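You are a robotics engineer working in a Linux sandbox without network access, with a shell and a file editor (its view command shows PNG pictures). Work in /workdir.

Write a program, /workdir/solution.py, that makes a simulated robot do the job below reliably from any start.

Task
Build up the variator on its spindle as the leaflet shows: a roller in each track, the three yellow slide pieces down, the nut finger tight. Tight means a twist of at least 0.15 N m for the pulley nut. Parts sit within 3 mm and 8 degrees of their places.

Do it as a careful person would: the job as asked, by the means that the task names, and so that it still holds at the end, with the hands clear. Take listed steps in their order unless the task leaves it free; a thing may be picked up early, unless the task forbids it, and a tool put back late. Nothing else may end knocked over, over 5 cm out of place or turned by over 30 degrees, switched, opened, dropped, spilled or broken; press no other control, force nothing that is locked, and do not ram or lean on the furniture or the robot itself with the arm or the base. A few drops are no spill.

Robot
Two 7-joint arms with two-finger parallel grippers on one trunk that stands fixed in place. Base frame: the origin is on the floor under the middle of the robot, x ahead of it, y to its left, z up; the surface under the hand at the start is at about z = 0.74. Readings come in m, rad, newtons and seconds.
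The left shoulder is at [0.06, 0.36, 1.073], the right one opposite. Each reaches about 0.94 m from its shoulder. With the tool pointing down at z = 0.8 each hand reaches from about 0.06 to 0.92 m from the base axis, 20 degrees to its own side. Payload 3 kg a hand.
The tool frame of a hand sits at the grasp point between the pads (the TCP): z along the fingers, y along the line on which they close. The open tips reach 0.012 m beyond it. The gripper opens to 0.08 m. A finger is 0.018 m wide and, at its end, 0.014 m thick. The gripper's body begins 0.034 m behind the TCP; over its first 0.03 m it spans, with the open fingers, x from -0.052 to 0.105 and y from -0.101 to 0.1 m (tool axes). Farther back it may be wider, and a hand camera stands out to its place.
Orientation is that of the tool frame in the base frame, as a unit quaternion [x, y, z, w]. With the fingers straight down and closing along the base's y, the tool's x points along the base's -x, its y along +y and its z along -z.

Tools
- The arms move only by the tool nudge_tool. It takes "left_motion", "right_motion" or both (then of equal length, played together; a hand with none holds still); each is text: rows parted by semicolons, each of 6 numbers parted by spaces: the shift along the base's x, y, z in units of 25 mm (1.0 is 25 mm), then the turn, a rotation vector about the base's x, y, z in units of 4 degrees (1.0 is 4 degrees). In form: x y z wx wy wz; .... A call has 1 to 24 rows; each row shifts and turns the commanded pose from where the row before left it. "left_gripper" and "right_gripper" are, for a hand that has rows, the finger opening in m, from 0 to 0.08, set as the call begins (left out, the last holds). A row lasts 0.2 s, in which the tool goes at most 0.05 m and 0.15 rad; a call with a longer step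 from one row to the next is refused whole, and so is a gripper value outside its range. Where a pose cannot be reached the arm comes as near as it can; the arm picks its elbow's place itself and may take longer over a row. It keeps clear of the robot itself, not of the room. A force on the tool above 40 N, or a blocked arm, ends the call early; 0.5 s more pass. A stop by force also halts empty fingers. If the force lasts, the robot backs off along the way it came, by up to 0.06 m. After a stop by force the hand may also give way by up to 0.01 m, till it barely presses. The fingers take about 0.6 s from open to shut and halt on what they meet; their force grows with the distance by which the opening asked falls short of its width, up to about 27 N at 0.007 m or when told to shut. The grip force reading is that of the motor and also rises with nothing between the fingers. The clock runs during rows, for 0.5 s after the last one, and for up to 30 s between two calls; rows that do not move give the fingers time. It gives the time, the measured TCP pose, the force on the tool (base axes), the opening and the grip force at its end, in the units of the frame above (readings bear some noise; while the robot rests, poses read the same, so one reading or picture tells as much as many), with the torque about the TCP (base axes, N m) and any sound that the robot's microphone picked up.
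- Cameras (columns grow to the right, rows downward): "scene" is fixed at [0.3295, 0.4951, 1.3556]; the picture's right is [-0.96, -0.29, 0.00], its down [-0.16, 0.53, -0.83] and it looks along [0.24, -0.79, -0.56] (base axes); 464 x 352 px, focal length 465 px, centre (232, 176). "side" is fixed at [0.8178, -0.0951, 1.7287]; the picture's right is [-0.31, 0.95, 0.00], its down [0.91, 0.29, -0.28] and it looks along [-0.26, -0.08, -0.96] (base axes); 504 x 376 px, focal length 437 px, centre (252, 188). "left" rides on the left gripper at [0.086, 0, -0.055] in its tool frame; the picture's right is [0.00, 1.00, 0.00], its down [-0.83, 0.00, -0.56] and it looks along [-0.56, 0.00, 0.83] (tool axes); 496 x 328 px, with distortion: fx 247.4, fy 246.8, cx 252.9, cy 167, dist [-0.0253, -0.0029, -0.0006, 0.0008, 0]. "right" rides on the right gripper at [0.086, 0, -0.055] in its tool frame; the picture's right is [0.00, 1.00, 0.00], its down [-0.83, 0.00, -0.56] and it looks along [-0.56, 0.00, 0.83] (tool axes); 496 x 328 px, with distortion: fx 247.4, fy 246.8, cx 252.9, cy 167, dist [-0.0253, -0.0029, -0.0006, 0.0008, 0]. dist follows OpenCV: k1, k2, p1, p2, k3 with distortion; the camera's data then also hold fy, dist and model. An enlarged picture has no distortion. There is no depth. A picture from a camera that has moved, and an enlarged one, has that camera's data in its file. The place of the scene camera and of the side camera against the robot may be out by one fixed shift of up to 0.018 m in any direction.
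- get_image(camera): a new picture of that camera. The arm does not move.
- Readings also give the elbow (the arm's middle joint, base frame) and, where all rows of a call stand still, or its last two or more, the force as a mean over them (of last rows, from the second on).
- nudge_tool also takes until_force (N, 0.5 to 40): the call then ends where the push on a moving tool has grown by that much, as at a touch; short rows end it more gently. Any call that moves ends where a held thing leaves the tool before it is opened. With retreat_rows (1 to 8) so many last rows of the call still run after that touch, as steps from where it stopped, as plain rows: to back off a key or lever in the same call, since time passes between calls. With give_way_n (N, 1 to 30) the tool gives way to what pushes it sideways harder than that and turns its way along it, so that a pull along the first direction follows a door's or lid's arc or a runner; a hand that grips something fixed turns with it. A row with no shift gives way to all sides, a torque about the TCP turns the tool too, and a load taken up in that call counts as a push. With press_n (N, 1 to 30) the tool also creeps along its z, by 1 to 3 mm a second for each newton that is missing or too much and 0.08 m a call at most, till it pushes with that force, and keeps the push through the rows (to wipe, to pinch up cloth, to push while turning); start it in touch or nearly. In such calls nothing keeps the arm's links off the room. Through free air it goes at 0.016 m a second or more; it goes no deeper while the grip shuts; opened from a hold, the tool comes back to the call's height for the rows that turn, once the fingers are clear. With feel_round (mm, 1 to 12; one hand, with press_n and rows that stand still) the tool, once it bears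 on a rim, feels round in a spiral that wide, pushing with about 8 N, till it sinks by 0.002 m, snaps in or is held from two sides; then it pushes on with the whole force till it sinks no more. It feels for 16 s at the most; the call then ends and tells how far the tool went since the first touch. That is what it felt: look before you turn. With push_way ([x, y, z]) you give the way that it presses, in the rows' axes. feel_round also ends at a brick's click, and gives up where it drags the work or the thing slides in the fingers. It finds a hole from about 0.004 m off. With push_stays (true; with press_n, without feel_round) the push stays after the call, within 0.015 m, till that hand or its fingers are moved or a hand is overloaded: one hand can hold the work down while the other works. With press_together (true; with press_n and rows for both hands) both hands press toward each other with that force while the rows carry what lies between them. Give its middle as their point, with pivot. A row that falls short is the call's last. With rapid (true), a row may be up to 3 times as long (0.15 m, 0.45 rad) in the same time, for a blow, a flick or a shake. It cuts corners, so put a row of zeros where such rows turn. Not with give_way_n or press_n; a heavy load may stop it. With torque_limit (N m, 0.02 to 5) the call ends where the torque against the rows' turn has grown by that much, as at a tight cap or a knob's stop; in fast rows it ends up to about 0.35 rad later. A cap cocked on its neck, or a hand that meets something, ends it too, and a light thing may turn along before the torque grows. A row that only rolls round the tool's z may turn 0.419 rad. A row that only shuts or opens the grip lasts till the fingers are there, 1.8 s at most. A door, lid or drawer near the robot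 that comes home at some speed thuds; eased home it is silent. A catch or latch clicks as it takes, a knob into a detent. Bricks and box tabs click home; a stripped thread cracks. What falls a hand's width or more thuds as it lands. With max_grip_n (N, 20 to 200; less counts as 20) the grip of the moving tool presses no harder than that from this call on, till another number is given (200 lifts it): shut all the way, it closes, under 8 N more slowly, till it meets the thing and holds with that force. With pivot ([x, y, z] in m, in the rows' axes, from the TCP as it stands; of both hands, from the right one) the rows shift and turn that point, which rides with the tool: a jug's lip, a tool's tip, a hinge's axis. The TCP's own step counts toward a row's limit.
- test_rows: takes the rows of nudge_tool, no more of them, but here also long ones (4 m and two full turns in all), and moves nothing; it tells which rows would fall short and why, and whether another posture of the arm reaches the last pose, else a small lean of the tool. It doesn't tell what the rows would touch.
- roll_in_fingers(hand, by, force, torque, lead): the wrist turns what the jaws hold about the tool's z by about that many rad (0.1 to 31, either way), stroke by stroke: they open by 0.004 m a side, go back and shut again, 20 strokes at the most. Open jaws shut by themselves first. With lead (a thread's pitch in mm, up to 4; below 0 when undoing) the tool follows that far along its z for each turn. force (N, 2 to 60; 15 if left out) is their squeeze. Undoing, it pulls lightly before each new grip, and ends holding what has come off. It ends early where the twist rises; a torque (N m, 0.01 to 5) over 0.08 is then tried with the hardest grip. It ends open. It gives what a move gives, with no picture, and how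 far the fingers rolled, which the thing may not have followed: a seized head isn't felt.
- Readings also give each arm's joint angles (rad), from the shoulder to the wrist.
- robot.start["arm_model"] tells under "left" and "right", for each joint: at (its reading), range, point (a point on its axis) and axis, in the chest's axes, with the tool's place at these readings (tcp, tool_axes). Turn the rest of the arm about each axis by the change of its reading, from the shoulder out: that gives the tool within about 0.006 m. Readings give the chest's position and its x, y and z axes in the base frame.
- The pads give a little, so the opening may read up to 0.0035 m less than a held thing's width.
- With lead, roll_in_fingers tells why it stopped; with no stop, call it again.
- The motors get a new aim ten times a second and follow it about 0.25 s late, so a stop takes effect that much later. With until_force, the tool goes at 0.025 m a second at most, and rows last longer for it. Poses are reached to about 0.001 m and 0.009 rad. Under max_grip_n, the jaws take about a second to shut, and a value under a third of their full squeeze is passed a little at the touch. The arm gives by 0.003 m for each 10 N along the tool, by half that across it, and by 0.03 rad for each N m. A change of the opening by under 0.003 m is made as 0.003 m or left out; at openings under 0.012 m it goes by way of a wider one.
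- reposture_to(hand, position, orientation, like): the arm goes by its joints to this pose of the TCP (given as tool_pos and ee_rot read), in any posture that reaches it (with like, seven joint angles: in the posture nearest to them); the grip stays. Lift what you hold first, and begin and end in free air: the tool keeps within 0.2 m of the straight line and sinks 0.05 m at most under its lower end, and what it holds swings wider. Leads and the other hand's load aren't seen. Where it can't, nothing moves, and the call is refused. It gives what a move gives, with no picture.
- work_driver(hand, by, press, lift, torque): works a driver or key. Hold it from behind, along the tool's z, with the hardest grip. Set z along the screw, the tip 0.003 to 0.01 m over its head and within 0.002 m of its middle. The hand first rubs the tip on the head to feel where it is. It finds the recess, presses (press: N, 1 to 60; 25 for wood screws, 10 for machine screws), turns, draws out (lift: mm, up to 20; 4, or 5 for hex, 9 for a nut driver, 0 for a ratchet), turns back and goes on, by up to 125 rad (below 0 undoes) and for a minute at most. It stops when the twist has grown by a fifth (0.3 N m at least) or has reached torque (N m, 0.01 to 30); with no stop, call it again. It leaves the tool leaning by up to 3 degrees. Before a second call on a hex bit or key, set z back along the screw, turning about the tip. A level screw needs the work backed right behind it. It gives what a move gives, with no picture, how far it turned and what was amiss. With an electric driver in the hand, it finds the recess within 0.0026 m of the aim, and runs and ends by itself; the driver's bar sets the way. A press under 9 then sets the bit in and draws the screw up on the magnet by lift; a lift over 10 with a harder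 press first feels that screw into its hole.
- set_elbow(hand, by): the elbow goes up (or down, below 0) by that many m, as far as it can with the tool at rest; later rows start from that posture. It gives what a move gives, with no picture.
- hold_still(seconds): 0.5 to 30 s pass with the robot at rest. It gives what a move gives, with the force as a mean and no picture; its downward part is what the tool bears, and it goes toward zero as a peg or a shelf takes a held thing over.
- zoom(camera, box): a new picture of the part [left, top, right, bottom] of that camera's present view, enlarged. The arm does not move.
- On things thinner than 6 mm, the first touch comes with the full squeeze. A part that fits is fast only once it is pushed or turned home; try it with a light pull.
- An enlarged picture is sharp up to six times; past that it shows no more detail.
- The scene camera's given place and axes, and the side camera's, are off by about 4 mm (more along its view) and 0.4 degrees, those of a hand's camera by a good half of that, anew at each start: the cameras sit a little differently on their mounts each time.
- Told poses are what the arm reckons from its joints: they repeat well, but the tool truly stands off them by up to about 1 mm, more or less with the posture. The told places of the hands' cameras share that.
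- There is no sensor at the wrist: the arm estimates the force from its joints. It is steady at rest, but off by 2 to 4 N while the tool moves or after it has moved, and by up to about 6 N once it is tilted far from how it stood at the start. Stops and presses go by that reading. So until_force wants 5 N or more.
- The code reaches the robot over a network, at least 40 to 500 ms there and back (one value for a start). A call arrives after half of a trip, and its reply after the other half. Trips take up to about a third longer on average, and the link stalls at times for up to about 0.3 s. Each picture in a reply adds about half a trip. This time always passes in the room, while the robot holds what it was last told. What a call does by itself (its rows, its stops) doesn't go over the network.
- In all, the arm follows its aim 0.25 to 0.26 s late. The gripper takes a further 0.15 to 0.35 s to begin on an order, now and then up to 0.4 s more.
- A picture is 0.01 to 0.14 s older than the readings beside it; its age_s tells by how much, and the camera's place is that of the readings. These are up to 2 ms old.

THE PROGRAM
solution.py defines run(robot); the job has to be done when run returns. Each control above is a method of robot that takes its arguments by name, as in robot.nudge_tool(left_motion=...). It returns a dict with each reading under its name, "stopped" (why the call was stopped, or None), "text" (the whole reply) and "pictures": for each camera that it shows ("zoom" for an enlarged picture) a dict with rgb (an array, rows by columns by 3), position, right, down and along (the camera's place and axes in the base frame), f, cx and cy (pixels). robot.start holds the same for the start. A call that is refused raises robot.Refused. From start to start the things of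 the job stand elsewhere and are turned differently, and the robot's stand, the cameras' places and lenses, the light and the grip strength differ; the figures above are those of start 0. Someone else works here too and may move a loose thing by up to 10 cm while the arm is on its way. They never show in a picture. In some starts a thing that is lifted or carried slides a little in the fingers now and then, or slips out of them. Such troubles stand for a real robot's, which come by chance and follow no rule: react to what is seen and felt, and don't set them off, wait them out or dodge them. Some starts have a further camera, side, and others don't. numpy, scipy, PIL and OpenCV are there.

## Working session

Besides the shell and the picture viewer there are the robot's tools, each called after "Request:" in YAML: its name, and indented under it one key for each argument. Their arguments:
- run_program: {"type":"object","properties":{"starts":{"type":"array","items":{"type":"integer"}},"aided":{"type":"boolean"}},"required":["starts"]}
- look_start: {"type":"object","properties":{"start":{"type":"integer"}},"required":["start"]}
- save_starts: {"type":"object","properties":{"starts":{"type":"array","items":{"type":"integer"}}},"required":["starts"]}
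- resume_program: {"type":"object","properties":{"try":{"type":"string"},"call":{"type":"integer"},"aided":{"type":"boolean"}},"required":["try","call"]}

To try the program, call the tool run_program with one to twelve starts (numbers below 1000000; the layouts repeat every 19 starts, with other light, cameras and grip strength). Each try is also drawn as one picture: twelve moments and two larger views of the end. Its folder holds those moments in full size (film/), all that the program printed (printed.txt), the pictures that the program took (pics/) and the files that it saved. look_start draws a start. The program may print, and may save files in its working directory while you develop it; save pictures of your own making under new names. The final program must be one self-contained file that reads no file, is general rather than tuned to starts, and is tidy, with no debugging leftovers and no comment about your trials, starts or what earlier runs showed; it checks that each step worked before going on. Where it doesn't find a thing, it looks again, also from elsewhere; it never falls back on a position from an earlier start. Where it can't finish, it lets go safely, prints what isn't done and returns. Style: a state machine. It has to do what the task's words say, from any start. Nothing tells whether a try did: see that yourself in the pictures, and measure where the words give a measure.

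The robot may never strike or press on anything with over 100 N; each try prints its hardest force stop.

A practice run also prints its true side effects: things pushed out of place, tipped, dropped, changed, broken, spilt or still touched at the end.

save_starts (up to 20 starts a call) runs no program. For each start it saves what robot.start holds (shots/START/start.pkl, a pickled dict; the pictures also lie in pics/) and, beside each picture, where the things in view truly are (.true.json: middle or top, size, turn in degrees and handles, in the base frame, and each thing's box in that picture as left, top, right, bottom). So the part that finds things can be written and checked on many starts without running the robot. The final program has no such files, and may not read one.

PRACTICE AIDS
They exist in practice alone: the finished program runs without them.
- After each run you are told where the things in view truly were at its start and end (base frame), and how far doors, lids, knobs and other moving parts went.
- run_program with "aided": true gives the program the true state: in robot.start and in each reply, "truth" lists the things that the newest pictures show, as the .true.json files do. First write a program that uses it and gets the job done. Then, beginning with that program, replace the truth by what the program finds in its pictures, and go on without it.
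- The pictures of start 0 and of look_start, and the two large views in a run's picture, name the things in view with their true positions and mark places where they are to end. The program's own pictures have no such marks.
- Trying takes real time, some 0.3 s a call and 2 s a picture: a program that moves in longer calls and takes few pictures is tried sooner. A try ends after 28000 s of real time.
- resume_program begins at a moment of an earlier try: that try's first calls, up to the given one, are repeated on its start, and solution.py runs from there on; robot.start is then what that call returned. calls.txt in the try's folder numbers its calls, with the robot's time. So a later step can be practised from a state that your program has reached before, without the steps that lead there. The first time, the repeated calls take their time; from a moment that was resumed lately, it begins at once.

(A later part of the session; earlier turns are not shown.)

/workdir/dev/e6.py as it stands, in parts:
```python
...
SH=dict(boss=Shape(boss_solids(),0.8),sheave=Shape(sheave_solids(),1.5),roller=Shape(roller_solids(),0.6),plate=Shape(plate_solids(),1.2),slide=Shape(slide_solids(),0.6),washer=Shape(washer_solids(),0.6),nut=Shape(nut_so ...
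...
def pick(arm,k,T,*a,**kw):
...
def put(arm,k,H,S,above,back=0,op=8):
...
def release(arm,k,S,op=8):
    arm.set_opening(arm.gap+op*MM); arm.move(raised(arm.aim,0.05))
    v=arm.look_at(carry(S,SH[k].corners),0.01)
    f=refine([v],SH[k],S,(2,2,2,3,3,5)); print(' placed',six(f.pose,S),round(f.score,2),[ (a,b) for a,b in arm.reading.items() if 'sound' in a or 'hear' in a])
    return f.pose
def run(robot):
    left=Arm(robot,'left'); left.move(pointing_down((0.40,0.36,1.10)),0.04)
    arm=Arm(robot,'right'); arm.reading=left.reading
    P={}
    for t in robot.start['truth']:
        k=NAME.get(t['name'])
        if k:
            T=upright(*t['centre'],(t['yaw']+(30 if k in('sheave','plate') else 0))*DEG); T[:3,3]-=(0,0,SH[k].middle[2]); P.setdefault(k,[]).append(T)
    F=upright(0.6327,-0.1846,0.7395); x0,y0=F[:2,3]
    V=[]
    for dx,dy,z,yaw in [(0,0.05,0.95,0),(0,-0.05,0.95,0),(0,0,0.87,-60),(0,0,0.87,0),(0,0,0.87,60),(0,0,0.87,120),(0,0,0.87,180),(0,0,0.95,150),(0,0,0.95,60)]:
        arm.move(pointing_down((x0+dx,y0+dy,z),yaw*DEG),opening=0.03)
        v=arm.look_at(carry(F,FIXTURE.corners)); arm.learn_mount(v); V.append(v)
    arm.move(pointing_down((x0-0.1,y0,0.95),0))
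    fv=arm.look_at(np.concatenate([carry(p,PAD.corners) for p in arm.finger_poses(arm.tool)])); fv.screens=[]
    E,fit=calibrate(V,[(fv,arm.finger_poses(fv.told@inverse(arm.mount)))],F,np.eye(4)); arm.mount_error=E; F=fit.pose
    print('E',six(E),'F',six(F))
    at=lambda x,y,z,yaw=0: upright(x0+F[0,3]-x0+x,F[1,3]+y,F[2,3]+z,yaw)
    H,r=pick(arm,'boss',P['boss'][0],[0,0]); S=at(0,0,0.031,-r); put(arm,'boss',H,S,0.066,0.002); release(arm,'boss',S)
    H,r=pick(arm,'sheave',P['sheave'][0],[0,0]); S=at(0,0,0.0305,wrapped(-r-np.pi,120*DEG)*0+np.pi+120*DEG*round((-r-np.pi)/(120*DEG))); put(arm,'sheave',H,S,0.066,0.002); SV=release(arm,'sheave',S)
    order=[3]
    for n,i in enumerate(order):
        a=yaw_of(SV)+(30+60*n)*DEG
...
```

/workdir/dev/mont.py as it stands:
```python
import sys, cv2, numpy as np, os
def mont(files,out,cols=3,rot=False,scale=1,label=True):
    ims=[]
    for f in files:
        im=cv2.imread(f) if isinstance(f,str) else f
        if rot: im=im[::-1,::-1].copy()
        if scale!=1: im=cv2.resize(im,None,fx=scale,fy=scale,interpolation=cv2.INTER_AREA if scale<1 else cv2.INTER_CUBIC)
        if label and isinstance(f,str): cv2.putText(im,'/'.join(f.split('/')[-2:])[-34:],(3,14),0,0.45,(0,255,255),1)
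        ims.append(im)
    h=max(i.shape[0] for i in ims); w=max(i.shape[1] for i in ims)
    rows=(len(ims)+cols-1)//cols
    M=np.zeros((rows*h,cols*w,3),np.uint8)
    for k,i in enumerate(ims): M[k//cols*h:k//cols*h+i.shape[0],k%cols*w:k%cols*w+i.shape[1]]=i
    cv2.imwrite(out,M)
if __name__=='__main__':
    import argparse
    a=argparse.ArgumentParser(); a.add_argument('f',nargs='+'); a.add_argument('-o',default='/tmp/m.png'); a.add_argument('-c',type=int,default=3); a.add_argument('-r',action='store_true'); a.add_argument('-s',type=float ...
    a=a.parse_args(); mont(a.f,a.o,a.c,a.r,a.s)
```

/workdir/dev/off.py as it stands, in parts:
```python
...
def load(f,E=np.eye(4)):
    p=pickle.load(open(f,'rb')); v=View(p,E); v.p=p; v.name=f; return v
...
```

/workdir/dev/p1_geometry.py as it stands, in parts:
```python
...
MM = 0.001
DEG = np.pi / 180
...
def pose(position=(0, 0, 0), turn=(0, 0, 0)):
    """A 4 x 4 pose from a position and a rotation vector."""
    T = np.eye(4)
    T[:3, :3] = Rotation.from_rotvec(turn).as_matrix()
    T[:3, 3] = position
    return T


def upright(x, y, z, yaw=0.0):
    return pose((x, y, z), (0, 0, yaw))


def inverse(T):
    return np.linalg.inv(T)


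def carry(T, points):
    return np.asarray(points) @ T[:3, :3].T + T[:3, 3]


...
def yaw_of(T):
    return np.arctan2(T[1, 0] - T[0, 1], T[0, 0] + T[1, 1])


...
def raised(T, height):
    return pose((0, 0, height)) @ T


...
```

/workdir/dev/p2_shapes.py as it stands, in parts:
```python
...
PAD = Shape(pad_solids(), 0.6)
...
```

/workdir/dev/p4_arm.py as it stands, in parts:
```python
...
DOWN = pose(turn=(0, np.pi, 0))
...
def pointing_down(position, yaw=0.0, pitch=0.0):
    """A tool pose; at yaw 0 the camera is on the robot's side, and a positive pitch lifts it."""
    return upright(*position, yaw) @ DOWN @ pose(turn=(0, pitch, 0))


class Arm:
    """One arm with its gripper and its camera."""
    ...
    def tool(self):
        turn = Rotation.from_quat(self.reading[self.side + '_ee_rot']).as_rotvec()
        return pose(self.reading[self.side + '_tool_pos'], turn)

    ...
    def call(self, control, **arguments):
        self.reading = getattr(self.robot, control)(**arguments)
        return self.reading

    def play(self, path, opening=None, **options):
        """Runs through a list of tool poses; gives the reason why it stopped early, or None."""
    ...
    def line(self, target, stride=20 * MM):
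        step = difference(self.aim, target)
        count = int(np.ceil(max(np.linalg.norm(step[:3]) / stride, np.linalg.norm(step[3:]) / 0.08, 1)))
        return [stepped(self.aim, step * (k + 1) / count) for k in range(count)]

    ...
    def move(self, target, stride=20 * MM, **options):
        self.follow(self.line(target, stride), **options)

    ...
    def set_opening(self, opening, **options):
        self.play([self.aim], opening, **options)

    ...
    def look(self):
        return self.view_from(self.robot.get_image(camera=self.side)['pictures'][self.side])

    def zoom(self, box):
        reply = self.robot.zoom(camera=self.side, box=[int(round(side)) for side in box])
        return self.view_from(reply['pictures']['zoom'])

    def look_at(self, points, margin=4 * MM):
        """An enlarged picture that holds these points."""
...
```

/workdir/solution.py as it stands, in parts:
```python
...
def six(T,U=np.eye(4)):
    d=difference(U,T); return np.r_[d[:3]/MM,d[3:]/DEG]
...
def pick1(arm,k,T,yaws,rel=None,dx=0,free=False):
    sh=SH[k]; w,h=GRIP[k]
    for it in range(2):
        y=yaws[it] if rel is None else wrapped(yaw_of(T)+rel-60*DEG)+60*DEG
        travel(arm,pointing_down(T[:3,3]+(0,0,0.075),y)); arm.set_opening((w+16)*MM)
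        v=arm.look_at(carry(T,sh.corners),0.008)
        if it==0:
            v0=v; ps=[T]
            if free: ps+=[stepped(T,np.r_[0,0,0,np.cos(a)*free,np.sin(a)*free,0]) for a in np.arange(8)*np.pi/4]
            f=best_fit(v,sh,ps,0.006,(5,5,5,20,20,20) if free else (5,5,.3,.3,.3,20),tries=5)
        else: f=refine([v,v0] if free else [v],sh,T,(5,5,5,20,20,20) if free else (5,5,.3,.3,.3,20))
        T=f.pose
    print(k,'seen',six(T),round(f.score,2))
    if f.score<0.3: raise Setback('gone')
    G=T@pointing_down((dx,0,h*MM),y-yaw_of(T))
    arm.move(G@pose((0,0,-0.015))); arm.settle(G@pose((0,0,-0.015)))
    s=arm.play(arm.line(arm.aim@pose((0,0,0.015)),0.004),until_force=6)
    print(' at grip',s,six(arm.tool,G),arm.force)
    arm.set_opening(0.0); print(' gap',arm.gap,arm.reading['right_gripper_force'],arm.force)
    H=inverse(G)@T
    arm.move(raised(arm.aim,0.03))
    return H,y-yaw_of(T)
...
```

```bash
cd /workdir; sed 's/the force on the tool changed.*as far along as the tool got//' runs/010_start0/printed.txt | cut -c1-700 | sed -n 16,62p
```

```text
 gap 0.013 27.3 [-0.6  1.8  0.5]
 in hand [ 0.6  0.  -0.2  0.1  3.4 -0. ] 0.81 gap 0.013
 lowered None [-0.   0.3  0.1  0.   0.2 -0.3] [1.6 0.4 1.5]
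 placed [-1.2  0.3  2.2 -2.7  1.8  0.9] 0.33 []
ribs [ 633.5 -184.9  770.3    0.1    0.2  -62.8]
plate seen [ 511.9 -414.2  746.2    6.3   -1.8   42.2] 0.45
 at grip None [-0.1 -0.6  0.2  0.1  0.3 -0.1] [0.  1.2 1.4]
 gap 0.0295 26.9 [0.2 1.7 2.4]
 in hand [-0.5  0.1 -0.  -0.2 -0.3  0. ] 0.47 gap 0.0295
 lowered None [ 0.6  0.1 -0.1  0.2  0.1 -0. ] [1.2 1.2 3.1]
 placed [-0.1 -0.1 -0.6 -0.   0.5 -0.2] 0.44 []
slide seen [560.5 -82.3 740.9  -1.1   0.2 138.4] 0.79
 at grip None [-0.   0.8 -0.1 -0.1 -0.4 -0.2] [-0.1  1.6  1.4]
 gap 0.0152 26.8 [-0.4  1.1  1.5]
 in hand [ 0.5  0.1 -0.  -0.2  0.7 -0.1] 0.73 gap 0.0152
 lowered None [ 0.3  0.1 -1.6 -0.2 -0.   0.4] [ 0.3 -1.3  2.1]
 placed [-0.1  1.  -0.4  2.7  1.4  0.2] 0.73 []
Traceback (most recent call last):
  File "solution.py", line 687, in run
    rel=[q for q in (0,np.pi) if abs(wrapped(a+q-60*DEG))<135*DEG and abs(wrapped(yaw_of(T)+q-60*DEG))<135*DEG][0]
        ~~~~~~~~~~~~~~~~~~~~~~~~~~~~~~~~~~~~~~~~~~~~~~~~~~~~~~~~~~~~~~~~~~~~~~~~~~~~~~~~~~~~~~~~~~~~~~~~~~~~~~~^^^
IndexError: list index out of range
```

```bash
cd /workdir/dev; tail -4 ../runs/010_start0/calls.txt | cut -c1-200; python3 - <<'EOF'
s=open('e6.py').read()
s=s[:s.index('def run(robot)')]+'''
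def run(robot):
    print(list(robot.start.keys()))
    r=robot.hold_still(seconds=0.5); r.update(pictures=robot.get_image(camera='right')['pictures'])
    r['arm_model']={'right':{'point':[[0,0,0]]}}; r['chest position']=[0,0,1]
    robot.start=r
    arm=Arm(robot,'right'); arm.mount_error=pose(np.array([-2,1.8,0.7])*MM,np.array([0,0.2,0])*DEG)
    F=upright(0.6326,-0.1846,0.7396)
    at=lambda x,y,z,yaw=0: upright(F[0,3]+x,F[1,3]+y,F[2,3]+z,yaw)
    H,r=pick(arm,'washer',upright(0.771,-0.163,0.7455),[50*DEG,0],free=24*DEG); S=at(0,0,0.0745,-r); put(arm,'washer',H,S,0.022,0.002); release(arm,'washer',S)
    T=upright(0.549,-0.223,0.740,-29*DEG); H,r=pick(arm,'nut',T,None,60*DEG); S=at(0,0,0.0775,-r); put(arm,'nut',H,S,0.018,0.002)
    for k in range(4):
        arm.call('roll_in_fingers',hand='right',by=25,force=15,torque=0.25,lead=1.25); print(arm.reading['text'][:1200])
        arm.look_at(carry(S,SH['nut'].corners),0.015)
'''
open('e7.py','w').write(s)
EOF
cat p1_geometry.py p2_shapes.py p3_seeing.py p4_arm.py e7.py > ../solution.py
```

```text
179 251.9 s zoom
180 253.4 s nudge_tool
181 254.7 s nudge_tool
182 254.9 s zoom
```

Request:
resume_program:
  try: "010_start0"
  call: 181
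  aided: true

```text
start 0: the program crashed; ended at 330 s after 52 calls; force stops 0; side effects: none; picture: runs/011_start0/film.png
truly, at the start (base frame, m): pulley boss middle [0.536, -0.164, 0.755], turned -128.0 degrees; sliding sheave middle [0.694, -0.342, 0.76], turned -125.0 degrees; roller weight middle [0.762, -0.122, 0.749], turned -148.0 degrees; roller weight middle [0.757, -0.016, 0.749], turned -145.0 degrees; roller weight middle [0.832, 0.016, 0.749], turned 113.0 degrees; roller weight middle [0.509, -0.063, 0.749], turned -89.0 degrees; roller weight middle [0.488, 0.022, 0.749], turned 47.0 degrees; roller weight middle [0.712, -0.143, 0.749], turned -82.0 degrees; ramp plate middle [0.512, -0.415, 0.753], turned 12.0 degrees; slide piece middle [0.561, -0.083, 0.748], turned 138.0 degrees; slide piece middle [0.447, -0.186, 0.748], turned -133.0 degrees; slide piece middle [0.54, 0.039, 0.748], turned 37.0 degrees; pulley washer middle [0.771, -0.163, 0.747], turned -85.0 degrees; pulley nut middle [0.549, -0.223, 0.747], turned -29.0 degrees; steel plate middle [0.49, 0.117, 0.751], turned -90.0 degrees; release bearing middle [0.49, 0.227, 0.745], turned -90.0 degrees
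truly, at the end (base frame, m): pulley boss middle [0.633, -0.185, 0.785], turned -130.0 degrees; sliding sheave middle [0.634, -0.185, 0.79], turned -93.0 degrees; roller weight middle [0.762, -0.122, 0.749], turned -148.0 degrees; roller weight middle [0.757, -0.016, 0.749], turned -145.0 degrees; roller weight middle [0.832, 0.016, 0.749], turned 113.0 degrees; roller weight middle [0.658, -0.2, 0.79], turned -33.0 degrees; roller weight middle [0.488, 0.022, 0.749], turned 47.0 degrees; roller weight middle [0.712, -0.143, 0.749], turned -82.0 degrees; ramp plate middle [0.633, -0.185, 0.807], turned 27.0 degrees; slide piece middle [0.653, -0.224, 0.804], turned -63.0 degrees; slide piece middle [0.447, -0.186, 0.748], turned -133.0 degrees; slide piece middle [0.54, 0.039, 0.748], turned 37.0 degrees; pulley washer middle [0.771, -0.163, 0.747], turned -85.0 degrees; pulley nut middle [0.549, -0.223, 0.747], turned -29.0 degrees; leaflet middle [0.904, -0.232, 0.873], turned -90.0 degrees; steel plate middle [0.74, 0.117, 0.751], turned -90.0 degrees
['stopped', 'text', 'time', 'left_tool_pos', 'left_ee_rot', 'left_force', 'left_ft_torque', 'left_finger_gap', 'left_gripper_force', 'left_joint angles', 'left_elbow', 'right_tool_pos', 'right_ee_rot', 'right_force', 'right_ft_torque', 'right_finger_gap', 'right_gripper_force', 'right_joint angles', 'right_elbow', "right joints allow a turn about the tool's z of", 'chest position', 'chest axes', 'truth', 'pictures', 'arm_model']
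washer seen [ 770.5 -163.3  746.7   -9.4   21.6   -3.4] 0.72
RETRY the hand ended 17 mm short of its aim
washer seen [ 770.7 -163.2  747.   -23.5   13.1  -78.3] 0.62
RETRY the hand ended 18 mm short of its aim
washer seen [ 770.3 -163.5  747.2  -23.7   11.   -85.1] 0.71
RETRY the hand ended 17 mm short of its aim
washer seen [ 770.8 -163.3  746.3  -23.2   11.1  -83.9] 0.72
RETRY the hand ended 17 mm short of its aim
Traceback (most recent call last):
  File "solution.py", line 663, in run
    H,r=pick(arm,'washer',upright(0.771,-0.163,0.7455),[50*DEG,0],free=24*DEG); S=at(0,0,0.0745,-r); put(arm,'washer',H,S,0.022,0.002); release(arm,'washer',S)
    ^^^
TypeError: cannot unpack non-iterable NoneType object
```

```bash
cd /workdir/dev; python3 - <<'EOF'
s=open('e7.py').read()
s=s.replace("    G=T@pointing_down((dx,0,h*MM),y-yaw_of(T))\n","    G=T@pointing_down((dx,0,h*MM),y-yaw_of(T))\n    if k=='washer': G=pointing_down((T[0,3],T[1,3],0.7535),y)\n")
s=s.replace("[50*DEG,0],free=24*DEG","[70*DEG,23.5*DEG],free=24*DEG")
open('e7.py','w').write(s)
EOF
cat p1_geometry.py p2_shapes.py p3_seeing.py p4_arm.py e7.py > ../solution.py
```

```text
(no output)
```

Request:
resume_program:
  try: "010_start0"
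  call: 181
  aided: true

```text
start 0: the program ran to its end; ended at 496 s after 90 calls; force stops 1, the hardest at 171 N; side effects: none; picture: runs/012_start0/film.png
truly, at the start (base frame, m): pulley boss middle [0.536, -0.164, 0.755], turned -128.0 degrees; sliding sheave middle [0.694, -0.342, 0.76], turned -125.0 degrees; roller weight middle [0.762, -0.122, 0.749], turned -148.0 degrees; roller weight middle [0.757, -0.016, 0.749], turned -145.0 degrees; roller weight middle [0.832, 0.016, 0.749], turned 113.0 degrees; roller weight middle [0.509, -0.063, 0.749], turned -89.0 degrees; roller weight middle [0.488, 0.022, 0.749], turned 47.0 degrees; roller weight middle [0.712, -0.143, 0.749], turned -82.0 degrees; ramp plate middle [0.512, -0.415, 0.753], turned 12.0 degrees; slide piece middle [0.561, -0.083, 0.748], turned 138.0 degrees; slide piece middle [0.447, -0.186, 0.748], turned -133.0 degrees; slide piece middle [0.54, 0.039, 0.748], turned 37.0 degrees; pulley washer middle [0.771, -0.163, 0.747], turned -85.0 degrees; pulley nut middle [0.549, -0.223, 0.747], turned -29.0 degrees; steel plate middle [0.49, 0.117, 0.751], turned -90.0 degrees; release bearing middle [0.49, 0.227, 0.745], turned -90.0 degrees
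truly, at the end (base frame, m): sliding sheave middle [0.634, -0.185, 0.79], turned -93.0 degrees; roller weight middle [0.762, -0.118, 0.749], turned -150.0 degrees; roller weight middle [0.757, -0.016, 0.749], turned -145.0 degrees; roller weight middle [0.832, 0.016, 0.749], turned 113.0 degrees; roller weight middle [0.488, 0.022, 0.749], turned 47.0 degrees; roller weight middle [0.712, -0.143, 0.749], turned -82.0 degrees; ramp plate middle [0.633, -0.185, 0.807], turned 27.0 degrees; slide piece middle [0.653, -0.224, 0.804], turned -63.0 degrees; slide piece middle [0.54, 0.039, 0.748], turned 37.0 degrees; pulley washer middle [0.633, -0.185, 0.815], turned -109.0 degrees; pulley nut middle [0.551, -0.219, 0.747], turned -34.0 degrees; leaflet middle [0.904, -0.232, 0.873], turned -90.0 degrees; steel plate middle [0.615, 0.117, 0.751], turned -90.0 degrees; steel plate middle [0.74, 0.117, 0.751], turned -90.0 degrees; steel plate middle [0.49, 0.117, 0.751], turned -90.0 degrees; friction plate middle [0.491, 0.343, 0.752], turned -90.0 degrees
w: [-0.072, 0.418, 1.3658]
right_tool_pos: [0.6327, -0.1849, 0.8353]
right_ee_rot: [-0.297, 0.955, 0.004, -0.007]
right_force: [-0.4, 1.7, -1.1]
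right_mean force: [-0.34, 1.72, -0.99]
right_ft_torque: [-0.15, -0.18, -0.11]
right_finger_gap: 0.0192
right_gripper_force: 0.0
right_joint angles: [0.159, 0.51, 0.136, 2.021, -0.098, 0.632, -0.244]
right_elbow: [0.2811, -0.3131, 1.3091]
chest position: [0.0001, 0.0003, 1.0729]
chest axes: [[1.0, 0.0, 0.0], [0.0, 1.0, 0.0], [0.0, 0.0, 1.0]]
stops so far: 1, the hardest at 171 N
fingers rolled: 11.135
strokes: 8
stopped: it turns too hard, or the strokes slip, at about 0.23 N m
time: 483.2
left_tool_pos: [0.4003, 0.3591, 1.0995]
left_ee_rot: [-0.001, 1.0, 0.0, 0.001]
left_force: [-0.4, 0.0, -0.2]
left_mean force: [-0.49, 0.02, -0.22]
left_ft_torque: [-0.04, 0.01, -0.07]
left_finger_gap: 0.08
left_gripper_force: 0.1
left_joint angles: [0.279, -0.703, -0.239, 2.625, -0.164, 1.21, 0.154]
left_elbow: [-0.072, 0.418, 1.3658]
right_tool_pos: [0.6326, -0.1848, 0.836]
right_ee_rot: [-0.344, 0.939, 0.002, 0.0]
right_force: [-1.2, -0.4, -1.9]
right_mean force: [-1.14, -0.2, -1.79]
right_ft_torque: [0.09, -0.22, 0.02]
right_finger_gap: 0.0195
right_gripper_force: 0.2
right_joint angles: [0.152, 0.504, 0.143, 2.033, -0.113, 0.611, -0.332]
right_elbow: [0.2799, -0.3139, 1.3101]
chest position: [0.0001, 0.0003, 1.0729]
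chest axes: [[1.0, 0.0, 0.0], [0.0, 1.0, 0.0], [0.0, 0.0, 1.0]]
stops so far: 1, the hardest at 171 N
fingers rolled: 6.021
strokes: 5
stopped: the twist at the wrist rose to the torque asked for
time: 496.0
left_tool_pos: [0.4003, 0.3591, 1.0995]
left_ee_rot: [-0.001, 1.0, 0.0, 0.001]
left_force: [-0.3, 0.0, -0.1]
left_mean force: [-0.32, -0.02, -0.16]
left_ft_torque: [0.0, 0.0, -0.05]
left_finger_gap: 0.08
left_gripper_force: 0.0
left_joint angles: [0.279, -0.703, -0.239, 2.625, -0.164, 1.21, 0.154]
left_elbow: [-0.072, 0.418, 1.3658]
right_tool_pos: [0.6326, -0.1848, 0.8359]
right_ee_rot: [-0.244, 0.97, 0.001, 0.002]
right_force: [0.7, 2.7, -0.6]
right_mean force: [0.71, 2.64, -0.49]
right_ft_torque: [-0.17, 0.07, -0.08]
right_finger_gap: 0.0192
right_gripper_force: 0.2
right_joint angles: [0.194, 0.501, 0.103, 2.037, -0.084, 0.604, -0.14]
right_elbow: [0.2779, -0.3089, 1.3111]
chest position: [0.0001, 0.0003, 1.0729]
chest axes: [[1.0, 0.0, 0.0], [0.0, 1.0, 0.0], [0.0, 0.0, 1.0]]
stops so far: 1, the hardest at 171 N
fingers rolled: 0.227
strokes: 2
stopped: the twist at the wrist rose to the torque asked for
```

```bash
cd /workdir; d=$(ls -d runs/* | tail -1); sed 's/the force on the tool changed.*as far along as the tool got//' $d/printed.txt | grep -v '^left_\|^chest\|elbow\|joint angles' | cut -c1-400 | sed -n 2,62p;  python3 dev/mont.py $(ls $d/pics/*zoom.png | tail -12) -c 4 -s 0.75 -r -o /tmp/m.png
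```

```text
RETRY the hand ended 5 mm short of its aim
washer seen [ 770.3 -163.5  747.2  -23.5   11.3  -83.8] 0.69
 at grip None [ 0.2 -0.6  0.1  0.1  0.1  0. ] [-1.7 -1.  -0.4]
 gap 0.027 27.5 [-1.6 -1.1  0.1]
 in hand [-1.4  0.1  1.5  0.2  0.4  0.1] 0.78 gap 0.027
 lowered stopped in row 7 (right hand):  [ 0.5  0.   6.6 -0.   0.2  0.4] [ 0.3 -2.8  0.9]
 placed [-0.7 -0.3  0.9  0.1 -0.1  0. ] 0.7 []
nut seen [ 549.2 -223.   741.     0.1   -0.   -27.7] 0.57
 at grip stopped in row 4 (right hand):  [0.8 0.6 7.7 0.1 0.  0. ] [-1.2  0.3  1.7]
 gap 0.0121 3.4 [ 0.9  0.9 -1.7]
 in hand [-0.9 -0.   0.7  0.6 -1.  -0.3] 0.18 gap 0.0186
 lowered None [ 0.2 -0.7 -1.1  0.1  0.3  0. ] [ 0.3 -0.7  0.7]
time: 370.2
right_tool_pos: [0.6322, -0.1844, 0.8328]
right_ee_rot: [0.302, 0.953, 0.003, -0.01]
right_force: [-0.4, 1.2, -1.2]
right_mean force: [-0.39, 1.24, -1.18]
right_ft_torque: [-0.01, -0.11, 0.04]
right_finger_gap: 0.0195
right_gripper_force: 0.1
stops so far: 1, the hardest at 171 N
fingers rolled: 0.628
strokes: 2
stopped: the twist at the wrist rose to the torque asked for
time: 443.6
right_tool_pos: [0.6327, -0.1849, 0.8353]
right_ee_rot: [-0.297, 0.955, 0.004, -0.007]
right_force: [-0.4, 1.7, -1.1]
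right_mean force: [-0.34, 1.72, -0.99]
right_ft_torque: [-0.15, -0.18, -0.11]
right_finger_gap: 0.0192
right_gripper_force: 0.0
stops so far: 1, the hardest at 171 N
fingers rolled: 11.135
strokes: 8
stopped: it turns too hard, or the strokes slip, at about 0.23 N m
time: 483.2
right_tool_pos: [0.6326, -0.1848, 0.836]
right_ee_rot: [-0.344, 0.939, 0.002, 0.0]
right_force: [-1.2, -0.4, -1.9]
right_mean force: [-1.14, -0.2, -1.79]
right_ft_torque: [0.09, -0.22, 0.02]
right_finger_gap: 0.0195
right_gripper_force: 0.2
stops so far: 1, the hardest at 171 N
fingers rolled: 6.021
strokes: 5
stopped: the twist at the wrist rose to the torque asked for
time: 496.0
right_tool_pos: [0.6326, -0.1848, 0.8359]
right_ee_rot: [-0.244, 0.97, 0.001, 0.002]
right_force: [0.7, 2.7, -0.6]
right_mean force: [0.71, 2.64, -0.49]
right_ft_torque: [-0.17, 0.07, -0.08]
right_finger_gap: 0.0192
right_gripper_force: 0.2
stops so far: 1, the hardest at 171 N
fingers rolled: 0.227
strokes: 2
stopped: the twist at the wrist rose to the torque asked for
```

```bash
cd /workdir; d=runs/012_start0; ls $d $d/film; tail -48 $d/calls.txt | tr '\n' ';' | sed 's/nudge_tool/n/g'; ls $d/pics | tail -24 | tr '\n' ' '
```

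```text
runs/012_start0:
calls.txt
film
film.png
pics
printed.txt
solution.py

runs/012_start0/film:
00_253s.png
01_268s.png
02_283s.png
03_298s.png
04_314s.png
05_331s.png
06_331s.png
07_349s.png
08_370s.png
09_444s.png
10_483s.png
11_496s.png
224 312.9 s zoom;225 313.9 s n;226 314.8 s n;227 315.8 s n;228 316.7 s n;229 317.6 s n;230 319.6 s n;231 319.8 s zoom;232 321.6 s n;233 322.9 s n;234 323.1 s zoom;235 324.1 s n;236 326.6 s n;237 328.2 s n;238 329.1 s n;239 329.3 s zoom;240 331.1 s n;241 332.0 s n;242 333.5 s n;243 334.4 s n;244 334.7 s zoom;245 336.1 s n;246 337.1 s n;247 338.0 s n;248 339.4 s n;249 340.6 s n;250 341.8 s n;251 343.7 s n;252 346.1 s n;253 347.4 s n;254 347.6 s zoom;255 348.7 s n;256 349.6 s n;257 350.5 s n;258 351.5 s n;259 352.5 s n;260 353.4 s n;261 354.3 s n;262 356.2 s n;263 356.4 s zoom;264 370.2 s roll_in_fingers;265 370.4 s zoom;266 443.6 s roll_in_fingers;267 443.8 s zoom;268 483.2 s roll_in_fingers;269 483.4 s zoom;270 496.0 s roll_in_fingers;271 496.1 s zoom;245_zoom.json 245_zoom.png 260_zoom.json 260_zoom.png 268_zoom.json 268_zoom.png 271_zoom.json 271_zoom.png 276_zoom.json 276_zoom.png 282_zoom.json 282_zoom.png 292_zoom.json 292_zoom.png 302_zoom.json 302_zoom.png 305_zoom.json 305_zoom.png 308_zoom.json 308_zoom.png 311_zoom.json 311_zoom.png 313_zoom.json 313_zoom.png 
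```

View /tmp/m.png

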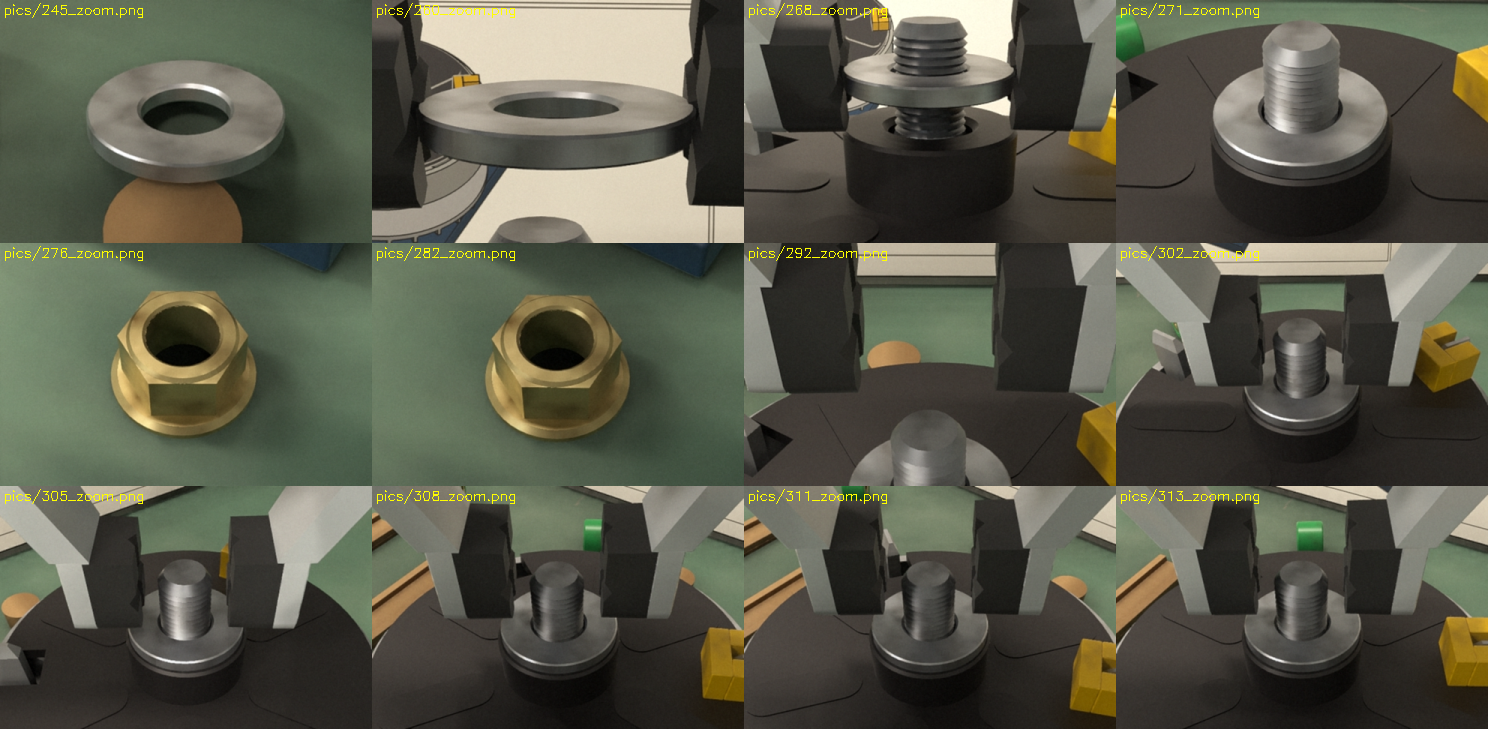

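```bash
cd /workdir/dev; python3 - <<'EOF'
s=open('e7.py').read()
s=s[:s.index("    H,r=pick(arm,'washer',upright")]+'''
    def show(tag): print(tag,arm.reading['stopped'],six(arm.tool)[:3],arm.force,arm.reading['right_ft_torque'],arm.gap,arm.reading['right_gripper_force'],arm.reading.get('stops so far'))
    show('start'); print(yaw_of(arm.tool@inverse(DOWN))/DEG)
    arm.play(arm.line(pose((0,0,0.7565-arm.aim[2,3]))@arm.aim,0.004),until_force=6); show('down')
    robot.zoom(camera='scene',box=[170,150,290,240]); robot.zoom(camera='side',box=[130,10,260,110]); arm.look()
    arm.set_opening(0.0); show('shut')
    robot.zoom(camera='scene',box=[170,150,290,240]); robot.zoom(camera='side',box=[130,10,260,110]); arm.look()
'''
open('e8.py','w').write(s)
EOF
cat p1_geometry.py p2_shapes.py p3_seeing.py p4_arm.py e8.py > ../solution.py
```

```text
(no output)
```

Request:
resume_program:
  try: "012_start0"
  call: 247

```text
start 0: the program ran to its end; ended at 344 s after 10 calls; force stops 0; side effects: va nut is still touched; picture: runs/013_start0/film.png
truly, at the start (base frame, m): pulley boss middle [0.536, -0.164, 0.755], turned -128.0 degrees; sliding sheave middle [0.694, -0.342, 0.76], turned -125.0 degrees; roller weight middle [0.762, -0.122, 0.749], turned -148.0 degrees; roller weight middle [0.757, -0.016, 0.749], turned -145.0 degrees; roller weight middle [0.832, 0.016, 0.749], turned 113.0 degrees; roller weight middle [0.509, -0.063, 0.749], turned -89.0 degrees; roller weight middle [0.488, 0.022, 0.749], turned 47.0 degrees; roller weight middle [0.712, -0.143, 0.749], turned -82.0 degrees; ramp plate middle [0.512, -0.415, 0.753], turned 12.0 degrees; slide piece middle [0.561, -0.083, 0.748], turned 138.0 degrees; slide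 piece middle [0.447, -0.186, 0.748], turned -133.0 degrees; slide piece middle [0.54, 0.039, 0.748], turned 37.0 degrees; pulley washer middle [0.771, -0.163, 0.747], turned -85.0 degrees; pulley nut middle [0.549, -0.223, 0.747], turned -29.0 degrees; steel plate middle [0.49, 0.117, 0.751], turned -90.0 degrees; release bearing middle [0.49, 0.227, 0.745], turned -90.0 degrees
truly, at the end (base frame, m): sliding sheave middle [0.634, -0.185, 0.79], turned -93.0 degrees; roller weight middle [0.762, -0.118, 0.749], turned -150.0 degrees; roller weight middle [0.757, -0.016, 0.749], turned -145.0 degrees; roller weight middle [0.832, 0.016, 0.749], turned 113.0 degrees; roller weight middle [0.488, 0.022, 0.749], turned 47.0 degrees; roller weight middle [0.712, -0.143, 0.749], turned -82.0 degrees; ramp plate middle [0.633, -0.185, 0.807], turned 27.0 degrees; slide piece middle [0.54, 0.039, 0.748], turned 37.0 degrees; pulley washer middle [0.633, -0.185, 0.815], turned -109.0 degrees; pulley nut middle [0.559, -0.212, 0.747], turned -97.0 degrees; steel plate middle [0.49, 0.117, 0.751], turned -90.0 degrees; steel plate middle [0.615, 0.117, 0.751], turned -90.0 degrees; leaflet middle [0.904, -0.232, 0.873], turned -90.0 degrees; friction plate middle [0.491, 0.343, 0.752], turned -90.0 degrees; lifter plate middle [0.488, 0.454, 0.753], turned -90.0 degrees; release bearing middle [0.49, 0.227, 0.745], turned -90.0 degrees
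['stopped', 'text', 'time', 'left_tool_pos', 'left_ee_rot', 'left_force', 'left_ft_torque', 'left_finger_gap', 'left_gripper_force', 'left_joint angles', 'left_elbow', 'right_tool_pos', 'right_ee_rot', 'right_force', 'right_ft_torque', 'right_finger_gap', 'right_gripper_force', 'right_joint angles', 'right_elbow', "right joints allow a turn about the tool's z of", 'chest position', 'chest axes', 'pictures', 'arm_model']
start None [ 548.9 -223.1  772.1] [-0.6  1.6 -0.8] [-0.1, -0.04, 0.03] 0.035 0.2 None
32.268409193252985
down stopped in row 4 (right hand): the force on the tool changed by as much as was asked; the commanded pose now lies on the row's line, as far along as the tool got [ 549.6 -222.4  764.5] [ 0.3 -0.1  0.6] [0.0, -0.1, -0.02] 0.035 0.1 None
shut None [ 549.4 -222.3  765.2] [-2.6  0.1  2.9] [0.08, -0.17, -0.06] 0.0 20.4 None
```

```bash
cd /workdir; d=$(ls -d runs/* | tail -1); python3 dev/mont.py $(ls $d/pics/*.png | tail -6) -c 3 -o /tmp/m.png
```

```text
(no output)
```

View /tmp/m.png

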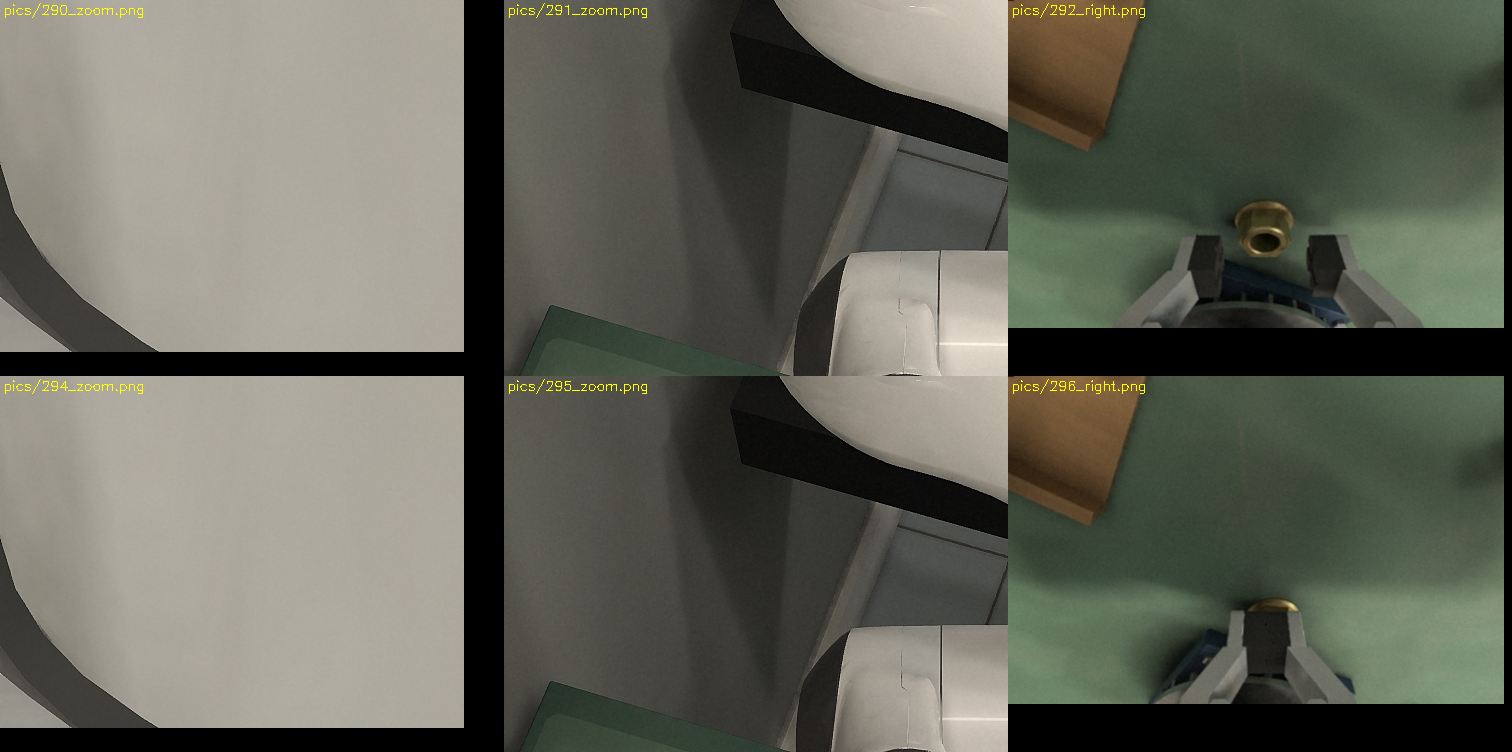

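```bash
cd /workdir/dev; python3 - <<'EOF'
s=open('e7.py').read()
s=s[:s.index("    H,r=pick(arm,'washer',upright")]+'''
    def show(tag): print(tag,arm.reading['stopped'],six(arm.tool)[:3],arm.force,arm.reading['right_ft_torque'],arm.gap,arm.reading['right_gripper_force'],[l for l in arm.reading['text'].split('\\n') if not l.startswith(('left_','right_','chest','time'))])
    G=pointing_down((0.549,-0.223,0.7555),31*DEG,-20*DEG)@pose((0,0,0))
    G=pose((0.549,-0.223,0.7478))@pointing_down((0,0,0),31*DEG,-20*DEG)@pose((0,0,-0.0085))
    arm.move(raised(G,0.05)); arm.move(raised(G,0.015)); print(arm.play(arm.line(G,0.004),until_force=6)); show('down')
    arm.set_opening(0.0); show('shut')
    arm.move(pose((-0.03,-0.01,0.03))@arm.aim); arm.look_at(carry(arm.tool,PAD.corners),0.02)
    G2=pose((-0.05,-0.05,0))@G
    arm.move(raised(G2,0.01)); print(arm.play(arm.line(raised(G2,-0.002),0.003),until_force=6),six(arm.tool,G2)); arm.set_opening(0.035); arm.move(raised(arm.aim,0.05))
    T=upright(0.499,-0.273,0.740,-29*DEG); H,r=pick(arm,'nut',T,None,60*DEG); S=at(0,0,0.0775,-r); H=put(arm,'nut',H,S,0.018,0.002)
    for k in range(4):
        arm.call('roll_in_fingers',hand='right',by=25,force=15,torque=0.25,lead=1.25); show('roll'); print(yaw_of(arm.tool@inverse(DOWN))/DEG)
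        arm.look_at(carry(S,SH['nut'].corners),0.015)
'''
open('e8.py','w').write(s)
EOF
cat p1_geometry.py p2_shapes.py p3_seeing.py p4_arm.py e8.py > ../solution.py
```

```text
(no output)
```

Request:
resume_program:
  try: "012_start0"
  call: 244
  aided: true

```text
start 0: the program crashed; ended at 372 s after 29 calls; force stops 0; side effects: none; picture: runs/014_start0/film.png
truly, at the start (base frame, m): pulley boss middle [0.536, -0.164, 0.755], turned -128.0 degrees; sliding sheave middle [0.694, -0.342, 0.76], turned -125.0 degrees; roller weight middle [0.762, -0.122, 0.749], turned -148.0 degrees; roller weight middle [0.757, -0.016, 0.749], turned -145.0 degrees; roller weight middle [0.832, 0.016, 0.749], turned 113.0 degrees; roller weight middle [0.509, -0.063, 0.749], turned -89.0 degrees; roller weight middle [0.488, 0.022, 0.749], turned 47.0 degrees; roller weight middle [0.712, -0.143, 0.749], turned -82.0 degrees; ramp plate middle [0.512, -0.415, 0.753], turned 12.0 degrees; slide piece middle [0.561, -0.083, 0.748], turned 138.0 degrees; slide piece middle [0.447, -0.186, 0.748], turned -133.0 degrees; slide piece middle [0.54, 0.039, 0.748], turned 37.0 degrees; pulley washer middle [0.771, -0.163, 0.747], turned -85.0 degrees; pulley nut middle [0.549, -0.223, 0.747], turned -29.0 degrees; steel plate middle [0.49, 0.117, 0.751], turned -90.0 degrees; release bearing middle [0.49, 0.227, 0.745], turned -90.0 degrees
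truly, at the end (base frame, m): pulley boss middle [0.633, -0.185, 0.785], turned -130.0 degrees; sliding sheave middle [0.634, -0.185, 0.79], turned -93.0 degrees; roller weight middle [0.762, -0.118, 0.749], turned -150.0 degrees; roller weight middle [0.757, -0.016, 0.749], turned -145.0 degrees; roller weight middle [0.832, 0.016, 0.749], turned 113.0 degrees; roller weight middle [0.658, -0.2, 0.79], turned -33.0 degrees; roller weight middle [0.488, 0.022, 0.749], turned 47.0 degrees; roller weight middle [0.712, -0.143, 0.749], turned -82.0 degrees; ramp plate middle [0.633, -0.185, 0.807], turned 27.0 degrees; slide piece middle [0.447, -0.186, 0.748], turned -133.0 degrees; slide piece middle [0.54, 0.039, 0.748], turned 37.0 degrees; pulley washer middle [0.633, -0.185, 0.815], turned -109.0 degrees; pulley nut middle [0.501, -0.273, 0.747], turned -24.0 degrees; friction plate middle [0.491, 0.343, 0.752], turned -90.0 degrees; lifter plate middle [0.488, 0.454, 0.753], turned -90.0 degrees; release bearing middle [0.49, 0.227, 0.745], turned -90.0 degrees
['stopped', 'text', 'time', 'left_tool_pos', 'left_ee_rot', 'left_force', 'left_ft_torque', 'left_finger_gap', 'left_gripper_force', 'left_joint angles', 'left_elbow', 'right_tool_pos', 'right_ee_rot', 'right_force', 'right_ft_torque', 'right_finger_gap', 'right_gripper_force', 'right_joint angles', 'right_elbow', 'chest position', 'chest axes', '4.61 times; it has an f, cx and cy of its own', 'truth', 'pictures', 'arm_model']
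None
down None [ 546.7 -224.7  756.1] [0.5 2.  0.2] [-0.19, -0.14, -0.1] 0.035 0.1 ["right joints allow a turn about the tool's z of: [4.014, -4.712]"]
shut None [ 546.8 -224.8  755.4] [0.7 0.5 1.2] [-0.07, -0.06, 0.07] 0.0211 27.1 ["right joints allow a turn about the tool's z of: [4.014, -4.712]"]
stopped in row 5 (right hand): the force on the tool changed by as much as was asked; the commanded pose now lies on the row's line, as far along as the tool got [ 0.1  0.1  0.9  0.1 -0.1  0.1]
RETRY stopped in row 4 (right hand): the arm was blocked; the commanded pose is now the measured one
RETRY stopped in row 4 (right hand): the arm was blocked; the commanded pose is now the measured one
RETRY stopped in row 4 (right hand): the arm was blocked; the commanded pose is now the measured one
RETRY stopped in row 4 (right hand): the arm was blocked (forearm on something outside); the commanded pose is now the measured one
Traceback (most recent call last):
  File "solution.py", line 673, in run
    T=upright(0.499,-0.273,0.740,-29*DEG); H,r=pick(arm,'nut',T,None,60*DEG); S=at(0,0,0.0775,-r); H=put(arm,'nut',H,S,0.018,0.002)
                                           ^^^
TypeError: cannot unpack non-iterable NoneType object
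```

```bash
cd /workdir; d=$(ls -d runs/* | tail -1); python3 dev/mont.py $(ls $d/pics/*zoom.png | tail -9) -c 5 -s 0.6 -r -o /tmp/m.png
```

```text
(no output)
```

View /tmp/m.png

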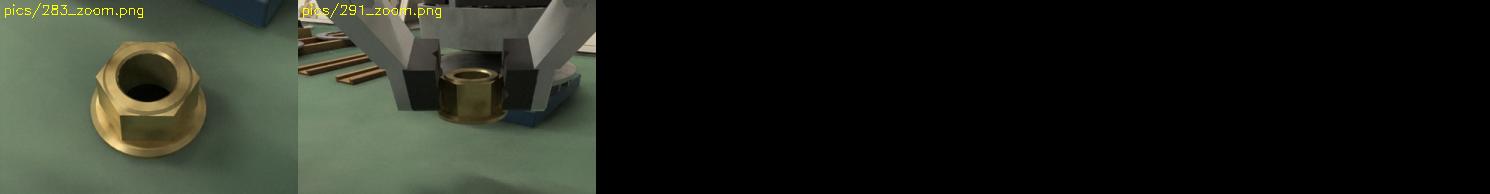

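```bash
cd /workdir; d=runs/014_start0; ls $d/film; python3 dev/mont.py $(ls $d/film/*.png | sed -n '1p;3p;5p;7p;8p;12p') -c 3 -s 0.8 -o /tmp/m.png; python3 - <<'EOF'
import pickle,numpy as np
s=pickle.load(open('shots/0/start.pkl','rb'))
m=s['arm_model']['right']
for k,v in m.items(): print(k,v)
print(s['chest position'],s['right_joint angles'])
EOF
```

```text
00_253s.png
01_268s.png
02_268s.png
03_283s.png
04_298s.png
05_314s.png
06_314s.png
07_331s.png
08_350s.png
09_370s.png
10_370s.png
11_372s.png
at [0.10926, -0.24295, 0.10647, 2.28586, 0.02932, 1.09799, 0.19897]
range [[-2.86234, 2.86234], [-1.72788, 1.72788], [-2.86234, 2.86234], [0.10472, 3.03687], [-2.86234, 2.86234], [-0.57596, 3.12414], [-3.64774, 2.07694]]
point [[0.06, -0.36, 0.0], [0.06, -0.36, 0.0], [-0.0156, -0.3683, 0.3067], [0.0626, -0.3509, 0.3265], [0.434, -0.2734, 0.2248], [0.434, -0.2734, 0.2248], [0.5202, -0.2559, 0.1178]]
axis [[0.0, 0.0, 1.0], [-0.109, 0.994, 0.0], [-0.2391, -0.0262, 0.9706], [-0.2109, 0.9772, -0.0256], [0.8724, 0.1764, -0.4558], [-0.1979, 0.9802, 0.0005], [-0.0005, 0.0004, -1.0]]
slides [False, False, False, False, False, False, False]
tcp [0.5202, -0.2559, 0.0178]
tool_axes [[-1.0, -0.0002, 0.0005], [-0.0002, 1.0, 0.0004], [-0.0005, 0.0004, -1.0]]
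[0.0001, 0.0003, 1.0729] [0.11, -0.243, 0.106, 2.286, 0.03, 1.098, 0.199]
```

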